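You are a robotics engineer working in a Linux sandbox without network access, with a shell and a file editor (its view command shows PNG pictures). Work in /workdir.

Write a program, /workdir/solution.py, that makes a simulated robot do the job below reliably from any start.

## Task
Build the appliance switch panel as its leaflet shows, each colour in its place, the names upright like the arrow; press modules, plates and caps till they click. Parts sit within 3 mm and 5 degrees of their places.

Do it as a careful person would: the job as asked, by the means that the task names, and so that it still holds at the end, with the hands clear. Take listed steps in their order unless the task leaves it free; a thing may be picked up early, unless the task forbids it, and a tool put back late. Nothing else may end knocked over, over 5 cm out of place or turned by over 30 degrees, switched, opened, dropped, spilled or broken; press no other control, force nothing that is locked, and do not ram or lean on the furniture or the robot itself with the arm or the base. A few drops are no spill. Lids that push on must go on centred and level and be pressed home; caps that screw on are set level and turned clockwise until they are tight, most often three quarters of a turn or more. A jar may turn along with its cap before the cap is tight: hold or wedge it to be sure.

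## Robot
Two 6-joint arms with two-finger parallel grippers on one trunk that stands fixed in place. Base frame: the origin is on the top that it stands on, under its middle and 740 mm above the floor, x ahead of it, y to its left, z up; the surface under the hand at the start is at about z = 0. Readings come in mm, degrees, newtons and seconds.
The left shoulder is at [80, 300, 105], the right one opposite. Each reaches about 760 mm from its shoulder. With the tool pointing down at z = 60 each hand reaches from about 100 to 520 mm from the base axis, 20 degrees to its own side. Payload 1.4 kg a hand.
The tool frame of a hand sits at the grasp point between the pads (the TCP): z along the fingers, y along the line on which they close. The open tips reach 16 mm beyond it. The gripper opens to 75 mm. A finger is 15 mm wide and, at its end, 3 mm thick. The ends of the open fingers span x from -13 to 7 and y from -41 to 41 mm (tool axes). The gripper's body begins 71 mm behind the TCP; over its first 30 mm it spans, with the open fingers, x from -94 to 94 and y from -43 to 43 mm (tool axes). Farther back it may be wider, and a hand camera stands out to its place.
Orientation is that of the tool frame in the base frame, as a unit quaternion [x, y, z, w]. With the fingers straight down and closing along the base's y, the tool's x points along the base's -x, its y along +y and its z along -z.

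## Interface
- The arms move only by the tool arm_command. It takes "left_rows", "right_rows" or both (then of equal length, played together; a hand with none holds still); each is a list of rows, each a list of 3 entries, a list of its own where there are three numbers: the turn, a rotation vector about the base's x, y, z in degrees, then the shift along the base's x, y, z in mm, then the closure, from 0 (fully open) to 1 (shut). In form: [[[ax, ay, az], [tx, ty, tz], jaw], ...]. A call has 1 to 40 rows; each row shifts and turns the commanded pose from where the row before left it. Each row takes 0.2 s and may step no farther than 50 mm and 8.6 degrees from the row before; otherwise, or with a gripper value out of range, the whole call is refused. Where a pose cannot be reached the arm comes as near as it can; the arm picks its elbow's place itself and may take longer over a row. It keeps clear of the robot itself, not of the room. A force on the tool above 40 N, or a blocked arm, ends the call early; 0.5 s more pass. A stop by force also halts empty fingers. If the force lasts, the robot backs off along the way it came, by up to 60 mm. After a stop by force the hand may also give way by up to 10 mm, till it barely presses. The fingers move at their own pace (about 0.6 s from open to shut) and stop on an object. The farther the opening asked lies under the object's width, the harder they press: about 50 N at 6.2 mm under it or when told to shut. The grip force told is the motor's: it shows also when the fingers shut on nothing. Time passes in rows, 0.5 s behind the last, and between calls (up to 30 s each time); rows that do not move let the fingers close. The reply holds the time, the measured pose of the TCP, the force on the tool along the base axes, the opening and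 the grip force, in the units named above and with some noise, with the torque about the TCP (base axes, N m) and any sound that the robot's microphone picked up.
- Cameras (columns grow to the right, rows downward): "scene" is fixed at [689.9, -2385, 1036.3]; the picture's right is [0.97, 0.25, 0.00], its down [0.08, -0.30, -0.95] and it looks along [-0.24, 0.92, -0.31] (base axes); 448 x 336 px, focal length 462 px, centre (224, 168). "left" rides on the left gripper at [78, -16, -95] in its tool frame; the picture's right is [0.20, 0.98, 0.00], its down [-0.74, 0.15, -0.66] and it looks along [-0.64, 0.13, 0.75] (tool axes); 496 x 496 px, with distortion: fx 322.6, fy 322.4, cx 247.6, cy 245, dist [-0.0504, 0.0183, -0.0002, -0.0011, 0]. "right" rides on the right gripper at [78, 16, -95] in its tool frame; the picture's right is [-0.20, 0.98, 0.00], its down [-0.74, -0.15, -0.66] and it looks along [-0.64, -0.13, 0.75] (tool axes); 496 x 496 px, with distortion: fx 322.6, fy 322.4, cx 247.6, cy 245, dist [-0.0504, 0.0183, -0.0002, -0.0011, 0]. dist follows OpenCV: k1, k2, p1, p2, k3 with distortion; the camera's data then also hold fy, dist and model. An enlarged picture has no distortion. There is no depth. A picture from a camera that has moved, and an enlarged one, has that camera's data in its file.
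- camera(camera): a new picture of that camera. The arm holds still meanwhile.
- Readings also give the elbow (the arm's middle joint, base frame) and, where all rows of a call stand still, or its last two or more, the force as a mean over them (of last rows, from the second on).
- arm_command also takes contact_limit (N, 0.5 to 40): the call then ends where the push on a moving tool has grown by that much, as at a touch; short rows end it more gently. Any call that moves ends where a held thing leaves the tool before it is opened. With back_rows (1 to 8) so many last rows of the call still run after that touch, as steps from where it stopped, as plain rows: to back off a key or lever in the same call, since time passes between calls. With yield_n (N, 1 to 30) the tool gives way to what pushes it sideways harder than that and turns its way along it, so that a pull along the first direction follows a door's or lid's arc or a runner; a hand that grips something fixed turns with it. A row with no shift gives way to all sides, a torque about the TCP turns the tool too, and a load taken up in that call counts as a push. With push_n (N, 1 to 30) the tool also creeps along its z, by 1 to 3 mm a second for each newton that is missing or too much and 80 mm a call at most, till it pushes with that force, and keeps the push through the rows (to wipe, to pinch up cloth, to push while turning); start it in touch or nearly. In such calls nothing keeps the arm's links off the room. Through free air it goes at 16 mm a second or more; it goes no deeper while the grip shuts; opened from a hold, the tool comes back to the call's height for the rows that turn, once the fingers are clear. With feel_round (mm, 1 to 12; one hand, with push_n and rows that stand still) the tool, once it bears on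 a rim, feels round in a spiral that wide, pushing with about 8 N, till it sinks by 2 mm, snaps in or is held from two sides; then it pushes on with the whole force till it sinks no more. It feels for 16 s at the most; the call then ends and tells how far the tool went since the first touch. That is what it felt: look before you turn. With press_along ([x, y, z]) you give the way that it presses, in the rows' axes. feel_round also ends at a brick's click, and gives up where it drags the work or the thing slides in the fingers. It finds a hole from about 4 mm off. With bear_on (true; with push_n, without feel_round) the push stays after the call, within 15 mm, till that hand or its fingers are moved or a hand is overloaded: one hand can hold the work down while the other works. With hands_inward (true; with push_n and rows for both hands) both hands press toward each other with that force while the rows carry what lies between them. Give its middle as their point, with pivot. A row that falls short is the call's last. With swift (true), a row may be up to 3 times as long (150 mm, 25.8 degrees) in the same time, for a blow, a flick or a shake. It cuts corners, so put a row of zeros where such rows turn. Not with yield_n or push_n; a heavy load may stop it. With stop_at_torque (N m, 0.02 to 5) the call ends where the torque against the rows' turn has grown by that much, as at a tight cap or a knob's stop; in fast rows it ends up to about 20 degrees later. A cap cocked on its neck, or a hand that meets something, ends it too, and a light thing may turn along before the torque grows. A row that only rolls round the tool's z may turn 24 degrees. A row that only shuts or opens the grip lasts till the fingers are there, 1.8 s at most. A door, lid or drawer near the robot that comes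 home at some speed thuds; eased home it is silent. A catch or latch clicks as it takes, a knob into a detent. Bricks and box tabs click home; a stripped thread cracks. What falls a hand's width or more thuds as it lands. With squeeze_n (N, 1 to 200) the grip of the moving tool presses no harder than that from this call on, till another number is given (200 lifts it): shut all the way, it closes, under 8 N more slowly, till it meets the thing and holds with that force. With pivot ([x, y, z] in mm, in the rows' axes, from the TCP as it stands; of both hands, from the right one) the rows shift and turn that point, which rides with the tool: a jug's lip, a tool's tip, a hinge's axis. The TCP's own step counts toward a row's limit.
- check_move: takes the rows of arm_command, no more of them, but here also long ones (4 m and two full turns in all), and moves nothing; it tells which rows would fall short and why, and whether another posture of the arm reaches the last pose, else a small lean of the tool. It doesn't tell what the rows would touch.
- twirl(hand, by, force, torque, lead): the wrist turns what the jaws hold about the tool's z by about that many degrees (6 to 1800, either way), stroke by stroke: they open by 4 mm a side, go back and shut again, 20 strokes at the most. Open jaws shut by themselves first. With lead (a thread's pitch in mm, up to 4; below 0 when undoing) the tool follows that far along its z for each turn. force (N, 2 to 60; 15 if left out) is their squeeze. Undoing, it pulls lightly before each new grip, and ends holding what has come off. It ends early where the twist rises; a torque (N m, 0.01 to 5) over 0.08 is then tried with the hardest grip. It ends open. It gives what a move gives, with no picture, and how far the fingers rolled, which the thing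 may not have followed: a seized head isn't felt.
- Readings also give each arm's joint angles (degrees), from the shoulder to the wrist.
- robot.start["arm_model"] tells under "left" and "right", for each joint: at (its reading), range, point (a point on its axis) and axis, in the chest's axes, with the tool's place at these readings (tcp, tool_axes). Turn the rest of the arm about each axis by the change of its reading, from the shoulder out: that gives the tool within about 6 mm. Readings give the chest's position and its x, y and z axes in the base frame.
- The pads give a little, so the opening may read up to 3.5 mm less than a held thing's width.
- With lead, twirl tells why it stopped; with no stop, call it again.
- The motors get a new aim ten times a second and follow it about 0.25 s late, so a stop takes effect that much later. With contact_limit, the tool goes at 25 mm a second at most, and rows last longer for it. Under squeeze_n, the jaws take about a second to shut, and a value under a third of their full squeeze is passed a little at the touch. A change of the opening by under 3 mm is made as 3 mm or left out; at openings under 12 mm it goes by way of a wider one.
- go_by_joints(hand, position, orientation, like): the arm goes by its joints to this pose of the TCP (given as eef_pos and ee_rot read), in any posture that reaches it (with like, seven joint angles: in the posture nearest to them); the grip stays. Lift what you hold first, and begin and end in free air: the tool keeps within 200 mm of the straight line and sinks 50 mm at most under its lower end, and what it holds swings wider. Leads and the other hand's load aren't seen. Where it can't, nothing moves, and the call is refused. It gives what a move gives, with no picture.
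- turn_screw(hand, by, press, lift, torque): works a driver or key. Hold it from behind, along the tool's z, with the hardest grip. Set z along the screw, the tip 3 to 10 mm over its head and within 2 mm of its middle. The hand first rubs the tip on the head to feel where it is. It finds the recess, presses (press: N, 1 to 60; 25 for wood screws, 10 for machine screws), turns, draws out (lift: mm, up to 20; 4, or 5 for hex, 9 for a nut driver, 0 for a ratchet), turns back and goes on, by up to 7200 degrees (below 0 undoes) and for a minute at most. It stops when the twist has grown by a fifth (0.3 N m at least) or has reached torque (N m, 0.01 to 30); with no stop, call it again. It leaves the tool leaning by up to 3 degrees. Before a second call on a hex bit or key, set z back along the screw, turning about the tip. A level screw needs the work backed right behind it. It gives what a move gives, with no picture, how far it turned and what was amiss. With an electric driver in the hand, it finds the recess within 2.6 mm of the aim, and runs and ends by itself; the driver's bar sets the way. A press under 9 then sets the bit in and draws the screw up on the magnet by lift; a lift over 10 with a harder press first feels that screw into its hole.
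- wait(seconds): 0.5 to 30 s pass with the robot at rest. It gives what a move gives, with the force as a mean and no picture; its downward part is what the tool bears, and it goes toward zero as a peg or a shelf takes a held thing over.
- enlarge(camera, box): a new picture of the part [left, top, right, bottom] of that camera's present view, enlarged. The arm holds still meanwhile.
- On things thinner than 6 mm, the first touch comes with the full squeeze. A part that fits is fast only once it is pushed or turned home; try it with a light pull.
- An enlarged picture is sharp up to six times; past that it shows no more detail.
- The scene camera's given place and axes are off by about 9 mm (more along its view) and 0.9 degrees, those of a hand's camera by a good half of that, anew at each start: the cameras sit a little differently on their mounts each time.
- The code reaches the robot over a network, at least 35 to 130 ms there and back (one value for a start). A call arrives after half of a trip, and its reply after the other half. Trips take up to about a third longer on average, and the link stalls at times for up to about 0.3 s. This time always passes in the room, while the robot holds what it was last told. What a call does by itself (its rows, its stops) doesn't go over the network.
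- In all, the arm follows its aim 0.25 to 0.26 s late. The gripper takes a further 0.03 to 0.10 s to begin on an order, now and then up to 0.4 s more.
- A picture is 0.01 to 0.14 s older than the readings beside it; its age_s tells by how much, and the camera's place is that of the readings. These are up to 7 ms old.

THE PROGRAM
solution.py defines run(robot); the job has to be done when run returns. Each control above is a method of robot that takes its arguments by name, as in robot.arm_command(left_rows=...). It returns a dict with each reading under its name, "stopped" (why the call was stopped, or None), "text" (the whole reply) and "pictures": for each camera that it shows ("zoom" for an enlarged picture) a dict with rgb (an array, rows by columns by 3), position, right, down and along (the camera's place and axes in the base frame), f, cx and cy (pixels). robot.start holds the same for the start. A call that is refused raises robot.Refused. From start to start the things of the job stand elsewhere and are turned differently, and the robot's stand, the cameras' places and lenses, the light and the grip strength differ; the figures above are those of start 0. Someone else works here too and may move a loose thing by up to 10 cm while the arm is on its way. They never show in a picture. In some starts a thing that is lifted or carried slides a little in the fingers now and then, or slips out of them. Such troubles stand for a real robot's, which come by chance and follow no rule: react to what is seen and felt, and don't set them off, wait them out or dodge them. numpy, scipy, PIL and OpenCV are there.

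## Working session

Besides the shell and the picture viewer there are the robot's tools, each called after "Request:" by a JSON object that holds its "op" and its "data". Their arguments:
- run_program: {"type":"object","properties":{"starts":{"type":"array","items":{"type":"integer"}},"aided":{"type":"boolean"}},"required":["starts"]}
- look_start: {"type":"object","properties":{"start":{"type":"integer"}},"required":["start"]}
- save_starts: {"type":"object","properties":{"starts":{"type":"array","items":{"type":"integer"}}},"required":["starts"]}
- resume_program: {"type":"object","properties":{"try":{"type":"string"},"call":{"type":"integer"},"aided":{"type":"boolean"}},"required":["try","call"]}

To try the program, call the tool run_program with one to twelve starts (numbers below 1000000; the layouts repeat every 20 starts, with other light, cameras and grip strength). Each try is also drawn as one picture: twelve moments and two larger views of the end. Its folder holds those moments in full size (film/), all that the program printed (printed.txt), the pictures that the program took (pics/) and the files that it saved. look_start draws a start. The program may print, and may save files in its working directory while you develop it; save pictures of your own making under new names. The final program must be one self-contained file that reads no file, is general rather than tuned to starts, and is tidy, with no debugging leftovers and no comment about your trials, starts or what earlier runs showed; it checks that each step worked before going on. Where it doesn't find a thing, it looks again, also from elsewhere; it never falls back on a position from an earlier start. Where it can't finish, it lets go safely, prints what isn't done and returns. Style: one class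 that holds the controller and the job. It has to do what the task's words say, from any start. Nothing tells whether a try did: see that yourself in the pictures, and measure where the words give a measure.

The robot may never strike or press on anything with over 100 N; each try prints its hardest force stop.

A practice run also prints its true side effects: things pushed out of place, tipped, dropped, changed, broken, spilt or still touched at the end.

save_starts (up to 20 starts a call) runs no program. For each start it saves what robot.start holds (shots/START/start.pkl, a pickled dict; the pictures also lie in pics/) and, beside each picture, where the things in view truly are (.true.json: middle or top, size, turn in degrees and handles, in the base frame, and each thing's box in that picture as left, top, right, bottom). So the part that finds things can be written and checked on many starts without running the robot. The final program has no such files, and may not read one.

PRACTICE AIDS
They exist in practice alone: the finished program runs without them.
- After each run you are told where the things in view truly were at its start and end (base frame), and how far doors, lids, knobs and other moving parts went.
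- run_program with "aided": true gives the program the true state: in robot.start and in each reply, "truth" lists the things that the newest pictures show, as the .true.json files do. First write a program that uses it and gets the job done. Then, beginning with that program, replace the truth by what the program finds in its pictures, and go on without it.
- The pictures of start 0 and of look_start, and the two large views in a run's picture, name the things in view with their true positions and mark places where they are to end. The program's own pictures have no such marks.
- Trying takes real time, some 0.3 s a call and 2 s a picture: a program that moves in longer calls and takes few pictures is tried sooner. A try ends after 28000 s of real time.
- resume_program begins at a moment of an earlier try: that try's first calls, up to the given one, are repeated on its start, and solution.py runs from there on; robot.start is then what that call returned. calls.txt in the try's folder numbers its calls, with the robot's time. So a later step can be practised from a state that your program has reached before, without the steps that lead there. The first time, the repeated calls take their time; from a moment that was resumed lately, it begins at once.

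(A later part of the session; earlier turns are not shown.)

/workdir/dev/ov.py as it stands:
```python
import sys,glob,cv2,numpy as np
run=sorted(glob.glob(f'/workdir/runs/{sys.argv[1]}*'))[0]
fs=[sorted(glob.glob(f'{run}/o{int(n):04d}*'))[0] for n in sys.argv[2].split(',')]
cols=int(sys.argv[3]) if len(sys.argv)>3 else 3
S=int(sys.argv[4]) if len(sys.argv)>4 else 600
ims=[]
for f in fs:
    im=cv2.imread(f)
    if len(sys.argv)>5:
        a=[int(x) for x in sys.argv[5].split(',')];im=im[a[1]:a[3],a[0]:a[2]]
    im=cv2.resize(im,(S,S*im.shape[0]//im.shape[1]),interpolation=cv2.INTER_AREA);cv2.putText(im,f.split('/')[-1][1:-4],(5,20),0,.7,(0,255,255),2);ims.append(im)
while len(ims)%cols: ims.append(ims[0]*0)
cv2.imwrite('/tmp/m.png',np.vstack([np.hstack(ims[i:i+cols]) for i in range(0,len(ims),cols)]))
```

```bash
cd /workdir && cut -c1-175 runs/015_start14/printed.txt | sed 's/  */ /g' | grep -v "^ [0-9]* press \(6\|10\) " | head -260
```

```text
True
True 0.820812236598665
True 0.770981753968236
True 0.7849068145585992
FRAME None 6
 plan [ -0. 0. -17.2 0. 0. 0. ] 52.0 16 0.38696980476379395
 align True 0 [ 0.85 1.97 -0.86 0.41 0.06 -0.24] 0.78
 align True 2 [-0.13 0.28 -0.16 0.77 0.29 0.03] 0.79
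 18 closed 51.1 33.5 [ 0.03 -0.02 0. -0.03 -0.2 -0.03] 0.78
 20 held [-0.13 0.12 0.31 -0.12 0.16 -0.06] 0.82 0.78 51.1
 23 held [ 0.06 -0.01 0.07 0.12 0.13 -0.03] 0.72 0.78 51.1
 25 held [-0.07 0.06 0.31 0.02 0.23 -0.1 ] 0.73 0.78 51.1
 align True 2 [ 0.43 0.49 0.76 0.41 -0.15 0.04] 0.84
 align True 2 [ 0.33 0.42 0.68 0.42 -0.18 0.05] 0.84
 35 held [ 0.09 -0.02 -0.07 -0.85 0.12 -0.08] 0.75 0.78 51.1
 37 sunk off goal [-0.36 -0.17 1.02 -0.77 0.63 -0.02] fit [-0.68 -0.03 1.5 -0.85 0.58 -0.12] 0.7 F None 51.1
 42 final loose [-0.82 0.26 0.98 -0.37 0.41 -0.26] 0.71
 42 final True [-0.15 -0.05 -0. -0. 0. -0.3 ]
FRAME None 42
 plan [ -0. 0. -17.2 0. 0. 0. ] 52.0 16 0.41040992736816406
 align True 0 [-1.48 1.59 -2.35 -0.03 0.29 0.09] 0.78
 align True 1 [-0.46 0.24 0.51 0.61 0.31 0.09] 0.83
 53 closed 51.1 38.9 [ 0. 0.05 -0.04 0.18 -0.26 -0.06] 0.75
 55 held [-0.13 0.09 0.22 -0.46 0.15 -0.13] 0.83 0.75 51.1
 58 held [ 0.11 0.03 0.07 -0.02 0.24 -0.14] 0.78 0.75 51.1
 60 held [ 0.07 -0.02 -0.03 -0.38 0.14 -0.13] 0.76 0.75 51.1
 align True 1 [-0.55 0.4 0.09 0.17 -0.02 -0.05] 0.8
 align True 2 [-0.04 -0.18 0.04 -0.01 -0.14 -0.02] 0.8
 68 held [ 0.07 -0.02 -0.07 -0.66 0.01 -0.14] 0.75 0.75 51.1
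 70 sunk off goal [-0.33 -0.13 1.69 -0.49 0.84 0.06] fit [-0.15 -0.13 1.5 -0.74 0.72 -0.1 ] 0.78 F None 51.1
 75 final loose [-0.59 -0.04 1.04 -0.12 0.13 -0.07] 0.78
 75 final True [-0.03 -0.12 0. -0. -0. -0.06]
SWITCH blue 75
 plan [ 1.39 0. -40.36 0. -5. 0. ] 42.0 16 0.46465063095092773
 align True 1 [-0.73 -0.19 -1.73 -0.29 0.1 -0.09] 0.73
 align True 1 [-0.02 -0.05 -0.81 -0.01 -0.59 0.02] 0.74
 88 closed 41.0 44.2 [ 0.22 0.16 0. -0.37 0.07 -0.31] 0.76
 90 held [ 0.1 -0.03 -0.27 0.08 0.22 -0.05] 0.79 0.76 41.0
 93 held [-0.1 0.02 -0.04 0.09 0.3 -0.09] 0.8 0.76 41.0
 95 held [-0.31 -0. 0.11 -0.03 0.46 -0.23] 0.81 0.76 41.0
 align True 2 [ 0.07 0.12 1.78 0.64 -0.5 0.17] 0.78
 align True 1 [-0.04 0.22 1.19 0.65 -0.47 0. ] 0.78
 103 held [-0.36 0. 0.13 -0.04 0.53 -0.2 ] 0.8 0.76 41.0
 105 sunk off goal [-0.34 -0.38 17.86 -1.23 1.14 -0.02] fit [-0.77 -0.37 17.9 -1.24 1.88 -0.19] 0.8 F None 41.0
 107 down off goal [ 0.32 0.13 13.73 0.24 -0.38 0.01] fit [-0.04 0.12 13.74 0.19 0.27 -0.25] 0.79 F None 41.0
 113 press 14 off goal [ 0.31 -0.22 5.98 -0.63 0.37 0.02] fit [-0.1 -0.29 5.99 -0.8 1.08 -0.28] 0.81 F [-0.85, 0.17, 10.65] 41.0
 115 press 18 off goal [ 0.33 -0.27 2.83 -0.7 0.42 0.01] fit [ 0.13 -0.37 2.79 -0.86 0.81 -0.32] 0.75 F [0.43, -0.13, 15.44] 41.0
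 !! 116 147.8 None ['heard: snap']
 117 press 22 off goal [ 0.13 -0.25 0.1 -1.05 0.78 -0.02] fit [-0.08 -0.3 0.25 -1.21 1.06 -0.27] 0.81 F [-0.74, 0.21, 18.21] 41.0
 119 press 22 off goal [ 0.08 -0.29 -0. -1.17 0.89 -0.02] fit [-0.08 -0.35 0.18 -1.38 1.03 -0.28] 0.81 F [-3.55, -0.01, 19.87] 41.0
 124 final loose [-0.66 -0.11 0.91 -1.09 1.47 0.03] 0.82
 124 final True [ 0.71 0.26 0. -0. 0. 0.53]
SWITCH green 124
 plan [ 8. 0. -40.76 0. -30. 0. ] 42.0 16 0.5093479156494141
 align True 2 [-0.61 -0.3 -3.53 0.4 -0.08 0.13] 0.78
 align True 2 [ 0.78 0.21 0.51 0.66 -0.7 0.61] 0.76
 141 closed 41.0 45.4 [ 0.01 -0.48 -0.03 -0.47 0.24 -0.95] 0.67
 143 held [-0.17 0.17 -0.17 0.25 0.68 0.48] 0.75 0.67 41.0
 146 held [-0.04 -0.19 -0.2 -0.32 0.51 -0.41] 0.69 0.67 41.0
 148 held [ 0.31 0.08 -0.27 0.27 0.3 0.32] 0.66 0.67 41.0
 align True 2 [ 1.1 0.45 1.74 0.24 -0.54 -0.01] 0.77
 align True 3 [-0.24 -0.22 -0.34 0.11 -0.24 0.03] 0.77
 160 held [ 0.11 -0.03 -0. -0.12 -0.07 -0.59] 0.68 0.67 41.0
 162 sunk off goal [-0.05 -0.25 16.6 -1.04 0.82 -0.08] fit [-0.3 0.05 16.49 -0.94 1.37 0.31] 0.67 F None 41.0
 164 down off goal [ 0.55 0.09 13.52 0.59 -0.28 -0.09] fit [ 0.31 0.36 13.65 0.54 -0.32 0.29] 0.71 F None 41.0
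 170 press 14 off goal [ 0.49 -0.38 6.51 0.12 0.05 -0.14] fit [ 0.63 -0.22 6.46 -0.07 0.04 -0.17] 0.71 F [0.7, 0.11, 10.36] 41.0
 172 press 18 off goal [ 0.3 -0.43 2.78 -0.1 0.18 -0.12] fit [ 0.47 -0.02 2.72 0.19 0.14 0.29] 0.68 F [0.76, 0.45, 15.34] 41.0
 !! 173 214.2 None ['heard: snap']
 174 press 22 off goal [ 0.27 -0.52 -0.41 -0.33 0.37 -0.18] fit [ 0.08 -0.27 -0.44 -0.18 0.74 0.04] 0.7 F [0.62, -0.39, 18.28] 41.0
 176 press 22 off goal [ 0.29 -0.52 -0.46 -0.3 0.39 -0.25] fit [ 0.3 -0.3 -0.55 -0.25 0.68 -0.1 ] 0.69 F [0.09, -0.7, 20.11] 41.0
 181 final loose [-0.14 -0.29 -0.1 -0.48 0.27 0.05] 0.78
 181 final True [-0.11 -0.05 -0. -0. 0. 0.21]
SWITCH yellow 181
 plan [ -0. 0. -39.9 0. 0. 0. ] 42.0 16 0.6879990100860596
 align True 1 [-0.25 0.54 -1.36 -0.54 -0.33 0.08] 0.81
 align True 3 [ 0.65 0.23 -0.17 -0.56 -0.2 0.11] 0.82
 198 closed 41.0 44.0 [-0.03 -0.16 0.01 -0.46 0.13 -0.16] 0.77
 200 held [-0.02 -0.2 -0.02 -0.32 0.14 -0.26] 0.78 0.77 41.0
 203 held [-0.09 -0.31 0.03 -0.52 0.16 -0.46] 0.78 0.77 41.0
 205 held [-0.41 -0.08 0.37 -0.24 0.41 -0.29] 0.76 0.77 41.0
 align True 2 [ 1.19 -0.15 0.63 -0.06 0.01 -0.24] 0.81
 align True 2 [ 0.04 0.15 -0.13 0.17 0.36 0.41] 0.78
 215 held [-0.38 -0.1 0.3 -0.24 0.41 -0.27] 0.76 0.77 41.0
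 217 sunk off goal [ 0.09 -0.11 15.52 -1. 0.39 -0.42] fit [-0.43 -0.15 15.79 -1.2 1.06 -0.59] 0.76 F None 41.0
 219 down off goal [ 0.09 -0.07 13.46 0.25 -0.4 -0.09] fit [-0.44 -0.06 13.68 0.18 0.37 -0.18] 0.76 F None 41.0
 225 press 14 off goal [ 0.06 -0.36 6.68 -0.55 0.16 -0.05] fit [-0.57 -0.35 6.93 -0.65 1.04 -0.17] 0.74 F [0.02, 0.44, 9.2] 41.0
 227 press 18 off goal [ 0.04 -0.46 3.28 -0.65 0.3 -0.04] fit [-0.58 -0.43 3.65 -0.77 1.05 -0.13] 0.73 F [-0.11, 0.77, 14.53] 41.0
 !! 228 275.9 None ['heard: snap']
 229 press 22 off goal [-0. -0.61 -0.02 -0.93 0.54 -0.02] fit [-0.39 -0.59 0.33 -1.01 0.97 -0.24] 0.76 F [0.07, 0.63, 18.85] 41.0
 231 press 22 off goal [-0.01 -0.61 -0.08 -0.94 0.54 -0.03] fit [-0.5 -0.57 0.29 -1. 1.13 -0.26] 0.77 F [-0.93, 0.35, 20.34] 41.0
 236 final loose [ 0.26 -0.53 0.73 -1.08 -0.93 0.12] 0.78
 236 final True [ 0.32 -0.1 0. -0. 0. 0.19]
SWITCH red 236
 plan [ 4.14 0. -40.91 0. -15. 0. ] 42.0 16 0.7227325439453125
 align True 4 [-0.13 1. 0.13 -0.07 0.15 0.04] 0.79
 align True 2 [ 0.15 0.01 0.19 -0.14 -0.77 0.07] 0.88
 257 closed 41.0 44.2 [ 0.05 -0.11 0. -0.56 0.17 -0.41] 0.74
 259 held [ 0.42 0.01 -0.24 0.05 -0.17 0.13] 0.82 0.74 41.0
 262 held [ 0.02 0.1 0.07 0.02 -0.11 0.01] 0.78 0.74 41.0
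 264 held [-0.11 0.09 -0.07 -0.08 0.26 0.2 ] 0.79 0.74 41.0
 align True 2 [ 0.3 0.98 0.81 0.29 -0.26 0.07] 0.78
 align True 1 [ 0.1 0.31 0.68 0.1 -0.23 0.46] 0.78
 272 held [-0.05 0.01 -0.11 -0.19 0.21 0.03] 0.77 0.74 41.0
 274 sunk off goal [-0.28 -0.59 15.74 -1.11 0.79 -0.45] fit [-0.25 -0.95 15.41 -1.85 1.26 -1.02] 0.79 F None 41.0
 276 down off goal [-0.31 -0.32 13.54 0.4 -0.07 -0.16] fit [-0.39 -0.36 13.31 0.19 0.37 -0.33] 0.78 F None 41.0
 282 press 14 off goal [-0.24 -0.62 6.79 -0.16 0.18 -0.11] fit [-0.36 -0.73 6.6 -0.47 0.66 -0.37] 0.78 F [0.82, -0.05, 10.78] 41.0
 284 press 18 off goal [-0.25 -0.68 3.38 -0.49 0.32 -0.12] fit [-0.41 -0.85 3.16 -0.92 0.9 -0.41] 0.76 F [0.51, 0.0, 14.63] 41.0
 !! 285 343.1 None ['heard: snap']
 286 press 22 off goal [-0.19 -0.87 -0.2 -0.83 0.41 -0.11] fit [-0.38 -0.96 -0.29 -1.25 0.85 -0.29] 0.78 F [-0.27, -0.23, 18.28] 41.0
 288 press 22 off goal [-0.21 -0.87 -0.25 -0.84 0.43 -0.1 ] fit [-0.37 -0.93 -0.32 -1.18 0.79 -0.22] 0.79 F [-0.18, -0.23, 20.76] 41.0
 293 final loose [-1.01 -0.57 0.71 -0.96 0.71 0.13] 0.82
 293 final True [-0.02 -0.22 0. -0. 0. 0.55]
HOLDER None 293
 plan [ -0. 0. -40.1 0. 0. 0. ] 42.0 16 0.7853496074676514
 align True 1 [-0.19 -0.5 -0.01 -0.12 -0.19 0.16] 0.78
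 align True 4 [-0.05 -0.05 -0.4 0.82 -0.66 -0.12] 0.77
 312 closed 41.0 44.3 [-0.05 0.16 0.01 -0.31 0.2 -0.2 ] 0.71
 314 held [ 0.01 -0.11 -0.24 -0.01 0.94 -0.23] 0.78 0.71 41.0
 317 held [-0.13 -0.15 -0.12 -0.14 0.95 -0.2 ] 0.79 0.71 41.0
 319 held [-0.17 -0.13 -0.1 -0.06 0.93 -0.17] 0.81 0.71 41.0
 align True 2 [ 0.5 1.26 0.46 0.35 -0.02 -0.05] 0.78
 align True 1 [0.08 0.26 0.6 0.37 0.12 0.89] 0.78
 327 held [-0.06 -0.35 -0.28 -0.31 1.05 -0.4 ] 0.79 0.71 41.0
 329 sunk off goal [-0.5 -0.67 16.92 -0.86 0.75 -0.93] fit [-1. -0.63 16.88 -0.67 2.13 -1.19] 0.79 F None 41.0
 331 down off goal [-0.42 -0.62 12.69 -0.01 -0.33 -0.15] fit [-0.87 -0.54 12.63 0.25 1.04 -0.33] 0.79 F None 41.0
 337 press 14 off goal [-0.44 -0.75 6.97 -0.2 -0.13 -0.14] fit [-0.86 -0.76 6.92 -0.09 1.17 -0.36] 0.8 F [0.98, -0.27, 11.99] 41.0
 !! 338 402.4 None ['heard: snap']
 339 press 18 off goal [-0.48 -0.86 1.66 -0.43 0.14 -0.14] fit [-0.9 -0.9 1.67 -0.39 1.44 -0.44] 0.78 F [0.28, -0.22, 13.98] 41.0
 341 press 18 off goal [-0.43 -0.85 0.68 -0.48 0.19 -0.14] fit [-0.58 -0.88 0.62 -0.37 1.24 -0.34] 0.79 F [2.07, -0.6, 17.71] 41.0
 346 final loose [-1.17 -0.8 1.5 -0.52 1.38 0.01] 0.82
 346 final True [ 0.52 -0.65 0. 0. 0. 0.23]
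HOLDER None 346
 plan [ -0. 1.39 -48.26 3.93 3.93 -89.94] 20.6 16 1.5832037925720215
 align True 0 [-0.02 1.4 -0.49 0.78 -0.37 0.58] 0.78
 align True 1 [-0.5 0.05 0.64 1.07 0.13 -0.01] 0.78
 357 closed 19.9 44.5 [-0.01 -0.02 -0. 0.04 0.06 -0.13] 0.73
 359 held [-0.15 0.26 -0.69 -0.04 0.45 0.11] 0.71 0.73 19.9
 362 held [ 0.02 0.08 -0.45 -0.24 0.34 -0.46] 0.72 0.73 19.9
 364 held [-0.34 0.07 0.01 0.06 0.59 0.01] 0.75 0.73 19.9
 align True 1 [-0.26 0.94 1. -0.12 0.23 0.1 ] 0.78
 align True 4 [-0.12 0.03 0.3 -0.6 0.45 0.34] 0.78
 376 held [ 0.3 -0.23 1.12 0.36 -1.21 -0.59] 0.76 0.73 19.9
 378 sunk off goal [ 0.04 -0.8 18.18 0.1 -0.96 -0.91] fit [ 0.07 -0.68 17.52 -0.1 -0.56 -0.95] 0.73 F None 19.9
 380 down off goal [ 0.44 -0.79 14.53 0.08 -0.8 -0.05] fit [ 0.41 -0.73 13.86 -0.21 -0.27 0.02] 0.76 F None 19.9
 386 press 14 off goal [ 0.42 -0.34 7.57 0.03 -0.59 -0.07] fit [ 0.52 -0.23 6.84 -0.25 -0.43 -0.19] 0.78 F [0.84, -0.52, 11.45] 19.9
 388 press 18 off goal [ 0.36 -0.41 3.59 -0.07 -0.54 -0.07] fit [ 0.43 -0.2 2.73 -0.27 -0.27 -0.13] 0.79 F [0.17, -0.39, 14.86] 19.9
 !! 389 463.9 None ['heard: snap']
 390 press 22 off goal [ 0.35 -0.47 1.59 -0.1 -0.49 -0.08] fit [ 0.44 -0.27 0.86 -0.24 -0.22 -0.12] 0.79 F [-1.47, -0.06, 19.05] 19.9
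 392 press 22 off goal [ 0.32 -0.48 1.56 -0.1 -0.49 -0.09] fit [ 0.42 -0.26 0.79 -0.24 -0.25 -0.14] 0.79 F [-1.3, 0.12, 20.31] 19.9
 397 final loose [ 0.05 0.05 0.3 -0.03 0.48 0.49] 0.69
 397 final True [0.32 0.19 0. 0. 0. 0.38]
HOLDER None 397
 plan [ -0. 0. -40.1 0. 0. 0. ] 42.0 16 0.592581033706665
 align True 1 [-0.11 1.84 0.39 1.03 0.25 -0.1 ] 0.78
 align True 1 [-0.44 0.03 0.18 1. 0.31 -0.19] 0.76
 410 closed 41.0 44.2 [ 0.09 0.08 0.01 -0.27 -0.29 -0. ] 0.69
 412 held [-0.08 -0.21 -0.2 -0.21 1.13 -0.21] 0.78 0.69 41.0
 415 held [-0.14 -0.12 -0.21 -0.1 1.2 -0.05] 0.74 0.69 41.0
 417 held [-0.42 -0.06 0.22 -0.2 1.21 -0.26] 0.74 0.69 41.0
 align True 1 [ 0.26 0.42 -0.43 -0.06 0.03 0.22] 0.76
 align True 1 [ 0.18 0.2 -0.43 -0.08 0.06 0.48] 0.76
 423 held [-0.23 -0.25 -0.29 -0.24 1.45 -0.27] 0.77 0.69 41.0
 425 sunk off goal [-0.17 -0.46 16.15 -0.72 0.92 -0.53] fit [-0.73 -0.41 16.1 -0.52 2.54 -1.03] 0.75 F None 41.0
 427 down off goal [-0.15 -0.42 14.34 0.28 -0.39 -0.5 ] fit [-0.62 -0.4 14.22 0.44 1.19 -0.94] 0.75 F None 41.0
 433 press 14 off goal [-0.15 -0.46 7.55 -0.27 0.21 -0.51] fit [-0.67 -0.48 7.29 -0.17 2.01 -0.72] 0.76 F [-0.34, 0.24, 9.79] 41.0
 435 press 18 off goal [-0.12 -0.51 3.87 -0.45 0.29 -0.56] fit [-0.43 -0.5 3.68 -0.26 1.77 -1.01] 0.75 F [0.22, 0.18, 14.18] 41.0
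 !! 436 522.0 None ['heard: snap']
 437 press 22 off goal [-0.16 -0.63 0.74 -0.62 0.43 -0.51] fit [-0.27 -0.76 0.38 -0.58 1.87 -0.69] 0.76 F [-1.0, 0.25, 17.24] 41.0
 439 press 22 off goal [-0.16 -0.63 0.71 -0.62 0.45 -0.51] fit [-0.3 -0.73 0.39 -0.55 1.88 -0.57] 0.76 F [-1.38, 0.14, 19.45] 41.0
 444 final loose [-0.75 -0.4 1.23 -0.37 1.26 -0.15] 0.73
 444 final True [ 0.38 -0.35 0. 0. -0. 0.1 ]
HOLDER None 444
 plan [ -0. -0. -47.8 -0. 0. -90. ] 20.6 16 0.5342104434967041
 align True 1 [ 0.02 1.27 -0.43 0.58 0.26 0.27] 0.86
 align True 1 [-0.1 -0.23 -0.4 0.74 0.75 0.59] 0.82
 457 closed 19.9 44.7 [ 0.05 -0.31 0.01 -0.3 -0. -0.47] 0.69
 459 held [-0.21 -0.38 1.55 0.66 -0.43 -0.36] 0.74 0.69 19.9
 462 held [-0.31 -0.22 -0.14 -0.47 0.56 0.12] 0.7 0.74 19.9
 464 held [-0.37 -0.31 0.23 -0.29 0.5 0.13] 0.73 0.74 19.9
 align True 1 [-0.56 0.08 -1.24 -0.14 0.14 -0.14] 0.77
 align True 1 [ 0. -0.04 0.36 -0.16 0.08 0.28] 0.77
 470 held [-0.19 -0.26 -0.03 -0.4 0.33 -0.13] 0.74 0.74 19.9
 472 sunk off goal [ 0.15 -0.63 16.42 -1.1 0.62 -0.26] fit [-0.07 -0.45 16.34 -0.91 1.04 -0.05] 0.7 F None 19.9
 474 down off goal [ 0.15 -0.6 11.57 0.39 -0.33 -0.25] fit [-0.1 -0.46 11.52 0.51 0.16 -0.13] 0.74 F None 19.9
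 480 press 14 off goal [ 0.15 -0.6 7.01 0.19 -0.21 -0.25] fit [-0.08 -0.38 6.84 0.33 0.25 -0.11] 0.77 F [0.65, 0.13, 11.18] 19.9
 482 press 18 off goal [ 0.11 -0.63 1.8 0.09 -0.12 -0.26] fit [-0.08 -0.38 1.7 0.34 0.28 0.01] 0.76 F [0.46, -0.07, 13.31] 19.9
 484 press 22 off goal [-0.06 -0.65 0.59 0.03 -0.05 -0.3 ] fit [-0.17 -0.27 0.43 0.32 0.28 0.1 ] 0.76 F [1.88, 0.66, 20.65] 19.9
 486 press 26 off goal [-0.06 -0.78 0.39 0.02 -0.06 -0.31] fit [-0.17 -0.29 0.25 0.51 0.25 0.15] 0.77 F [1.38, 0.03, 25.24] 19.9
 488 press 30 off goal [-0.06 -0.88 0.25 0.01 -0.05 -0.33] fit [-0.16 -0.3 0.24 0.71 0.21 0.14] 0.77 F [0.53, 0.11, 27.47] 19.9
 490 press 34 off goal [-0.06 -0.88 0.24 0.02 -0.06 -0.33] fit [-0.18 -0.28 0.26 0.78 0.25 0.13] 0.78 F [0.29, 0.16, 33.0] 19.9
 495 final loose [-0.33 -0.25 0.15 0.69 0.59 0.24] 0.77
 495 final True [-0.04 -0.52 0. 0. 0. 0.13]
PLATE None 495
 plan [ 6.76 0. -20.04 0. -25. 0. ] 52.0 16 0.7101767063140869
 align True 2 [-0.21 0.33 -2.61 -0.06 0.46 -0.05] 0.85
 align True 3 [ 0.82 0.53 -0.31 0.08 -0.01 -0.42] 0.78
 514 closed 51.1 44.1 [ 0.14 -0.59 0.06 -0.42 -0.31 -0. ] 0.82
 516 held [-0.53 0.13 0.35 0.33 0.13 0.14] 0.79 0.82 51.1
 519 held [-0.26 0.05 0.11 0.12 0.09 -0.14] 0.71 0.82 51.1
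 521 held [-0.26 0.03 0.17 -0.19 0.1 -0.02] 0.79 0.82 51.1
 align True 2 [ 0.15 0.94 1.03 0.26 -0.31 -0.15] 0.74
 align True 1 [ 0.05 0.38 0.01 0.11 -0.4 0.07] 0.69
 529 held [-0.68 0.06 0.36 0.02 0.21 0.06] 0.76 0.82 51.1
 531 sunk off goal [ 0.49 -0.19 2.02 -0.96 0.64 0. ] fit [-0.02 -0.02 2.46 -1.36 0.82 0.08] 0.83 F None 51.1
 537 press 14 off goal [ 0.47 -0.15 0.93 -0.83 0.66 -0.34] fit [ 0.19 0. 1.34 -1.09 0. -0.2 ] 0.83 F [0.03, -0.55, 11.44] 51.1
 539 press 18 off goal [ 0.47 -0.25 0.68 -0.81 0.63 -0.4 ] fit [ 0.2 -0.08 1.14 -1.06 -0.06 -0.25] 0.83 F [0.26, -0.73, 16.87] 51.1
 !! 540 642.4 None ['heard: snap']
 541 press 22 off goal [ 0.18 -0.08 -0.15 -0.7 0.71 -0.4 ] fit [-0. 0.09 0.26 -1.07 -0.04 -0.23] 0.82 F [-0.02, -0.48, 20.18] 51.1
 543 press 22 off goal [ 0.14 -0.09 -0.16 -0.67 0.73 -0.4 ] fit [-0.04 0.08 0.27 -1.07 -0.05 -0.22] 0.82 F [0.25, -0.61, 21.06] 51.1
 548 final loose [ 0.36 0.25 0.77 -0.15 0.24 -0.5 ] 0.86
 548 final True [ 1.12 0.25 0. -0. -0. -0.54]
PLATE None 548
 plan [ 9.18 0. -19.55 0. -35. 0. ] 52.0 16 0.6764369010925293
 align True 1 [ 1.5 1.23 -1.91 -0.07 -0.02 0.01] 0.73
 align True 3 [ 1.19 0.97 -0.1 0.04 0.22 -0.25] 0.74
 565 closed 51.1 44.7 [-0.26 -1.64 0.13 -1.56 0.29 -0.31] 0.62
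 567 held [-1.22 0.32 0.56 0.13 -0.03 0.28] 0.69 0.62 51.1
 570 held [-1.02 0. 0.05 0.52 0.19 -0.23] 0.65 0.69 51.1
 572 held [ 0.53 -0.03 0.07 -0. -0.26 0.18] 0.65 0.65 51.1
 align True 5 [ 0.6 1.49 -0.43 0.44 -0.43 -0.06] 0.65
 align True 6 [ 0.25 -0.31 -0.18 -0.22 -0.59 -0.07] 0.64
 596 held [ 0.34 0.08 0.23 0.03 -0.25 0.15] 0.64 0.65 51.1
 598 sunk off goal [-0.24 -0.5 2.39 -0.87 1.41 0.06] fit [ 0.17 -0.11 2.81 -0.53 0.93 0.66] 0.73 F None 51.1
 604 press 14 off goal [-0.43 -0.65 0.87 -0.91 1.5 0.11] fit [ 0.15 -0.25 1.34 -0.59 -0.06 0.79] 0.75 F [1.81, 0.91, 12.43] 51.1
 606 press 18 off goal [-0.36 -0.65 0.73 -0.82 1.41 0.1 ] fit [ 0.22 -0.22 1.26 -0.46 -0.19 0.8 ] 0.73 F [1.54, 1.31, 17.09] 51.1
 !! 607 714.5 None ['heard: snap']
 608 press 22 off goal [-0.28 -0.24 -0.15 -0.7 1.49 0.11] fit [ 0.32 0.13 0.35 -0.83 -0.16 0.75] 0.74 F [3.16, 1.86, 18.91] 51.1
 610 press 22 off goal [-0.32 -0.23 -0.18 -0.72 1.44 0.1 ] fit [ 0.28 0.15 0.36 -0.77 -0.2 0.74] 0.72 F [1.6, 0.59, 21.01] 51.1
 615 final loose [-0.45 -0.02 0.74 -0.39 -0.11 0.34] 0.81
 615 final True [ 0.06 0.05 0. -0. -0. 0.44]
FUSE black 615
 plan [ -0. -0. -34. -0. 0. -60.] 6.2 16 0.9556326866149902
 align True 1 [ 0.14 0.4 0.12 -0.02 -0.26 0.15] 0.83
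 align True 1 [-0.07 -0.54 -0.61 0.14 -0.28 0.08] 0.83
 628 closed 5.1 24.9 [ 0.15 -0.2 -0. -0. -0. -0. ] 0.6
 630 held [-0.7 0.4 -0.07 -0.19 0.25 -0. ] 0.68 0.6 5.1
 633 held [-0.09 0.74 -0.02 -0.19 -1.42 -0.05] 0.55 0.6 5.1
 635 held [-0.28 0.84 0.03 -0.1 -0.89 -0.01] 0.62 0.6 5.1
 align True 2 [ 1.46 1.36 0.98 -0.09 -0.01 0.22] 0.74
 align True 1 [-0.08 0.15 1.28 -1.18 -0.75 -6.22] 0.75
 643 held [-0.42 0.73 -0.02 0.07 -0.76 -0.03] 0.64 0.6 5.1
 645 sunk off goal [ 0.04 -0.43 15.81 0.98 0.96 6.2 ] fit [-0.08 0.67 16.34 0.48 0.88 6.2 ] 0.71 F None 5.1
 647 held [-0.44 0.79 -0. -0.14 -0.72 -0.01] 0.56 0.6 5.1
 align True 1 [-0.5 -0.21 -1.26 -0.09 -0.15 -0.14] 0.75
 align True 4 [ 0.18 0.23 0.5 -0.75 -0.52 -3.24] 0.74
 659 held [-0.42 0.82 0.08 -0.27 -0.7 -0.02] 0.61 0.6 5.1
 661 sunk off goal [-0.18 -0.37 16.07 0.59 0.68 3.23] fit [-0.23 0.85 16.67 0.07 0.66 3.23] 0.73 F None 5.1
 663 held [-0.38 0.85 0.01 -0.17 -0.87 -0.01] 0.61 0.6 5.1
 align True 2 [-1.05 -0.24 -1.12 0.11 0.16 1.38] 0.75
 align True 3 [-0.05 -0.22 0.13 0.06 0.25 2.47] 0.75
 675 held [-0.31 0.88 0.01 -0.25 -1.09 -0.03] 0.62 0.6 5.1
 677 sunk off goal [-0.06 -0.35 16.08 -0.33 -0.05 -2.48] fit [-0.12 0.79 16.54 -0.77 -0.07 -2.48] 0.72 F None 5.1
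Traceback (most recent call last):
 File "solution.py", line 1084, in run
 if kind not in('cap',): assert 0
 ^
```

```bash
cd /workdir && ls runs/015_start14/*.jpg | tail -14 | xargs -n1 basename | tr '\n' ' '; python3 dev/ov.py 015 615,628,633,643,645,677 3 620 300,350,750,800
```

```text
o0570_arrived.jpg o0596_hover.jpg o0598_sunk.jpg o0610_pressed.jpg o0615_final.jpg o0626_pregrasp.jpg o0628_closed.jpg o0633_arrived.jpg o0643_hover.jpg o0645_sunk.jpg o0659_hover.jpg o0661_sunk.jpg o0675_hover.jpg o0677_sunk.jpg 
```

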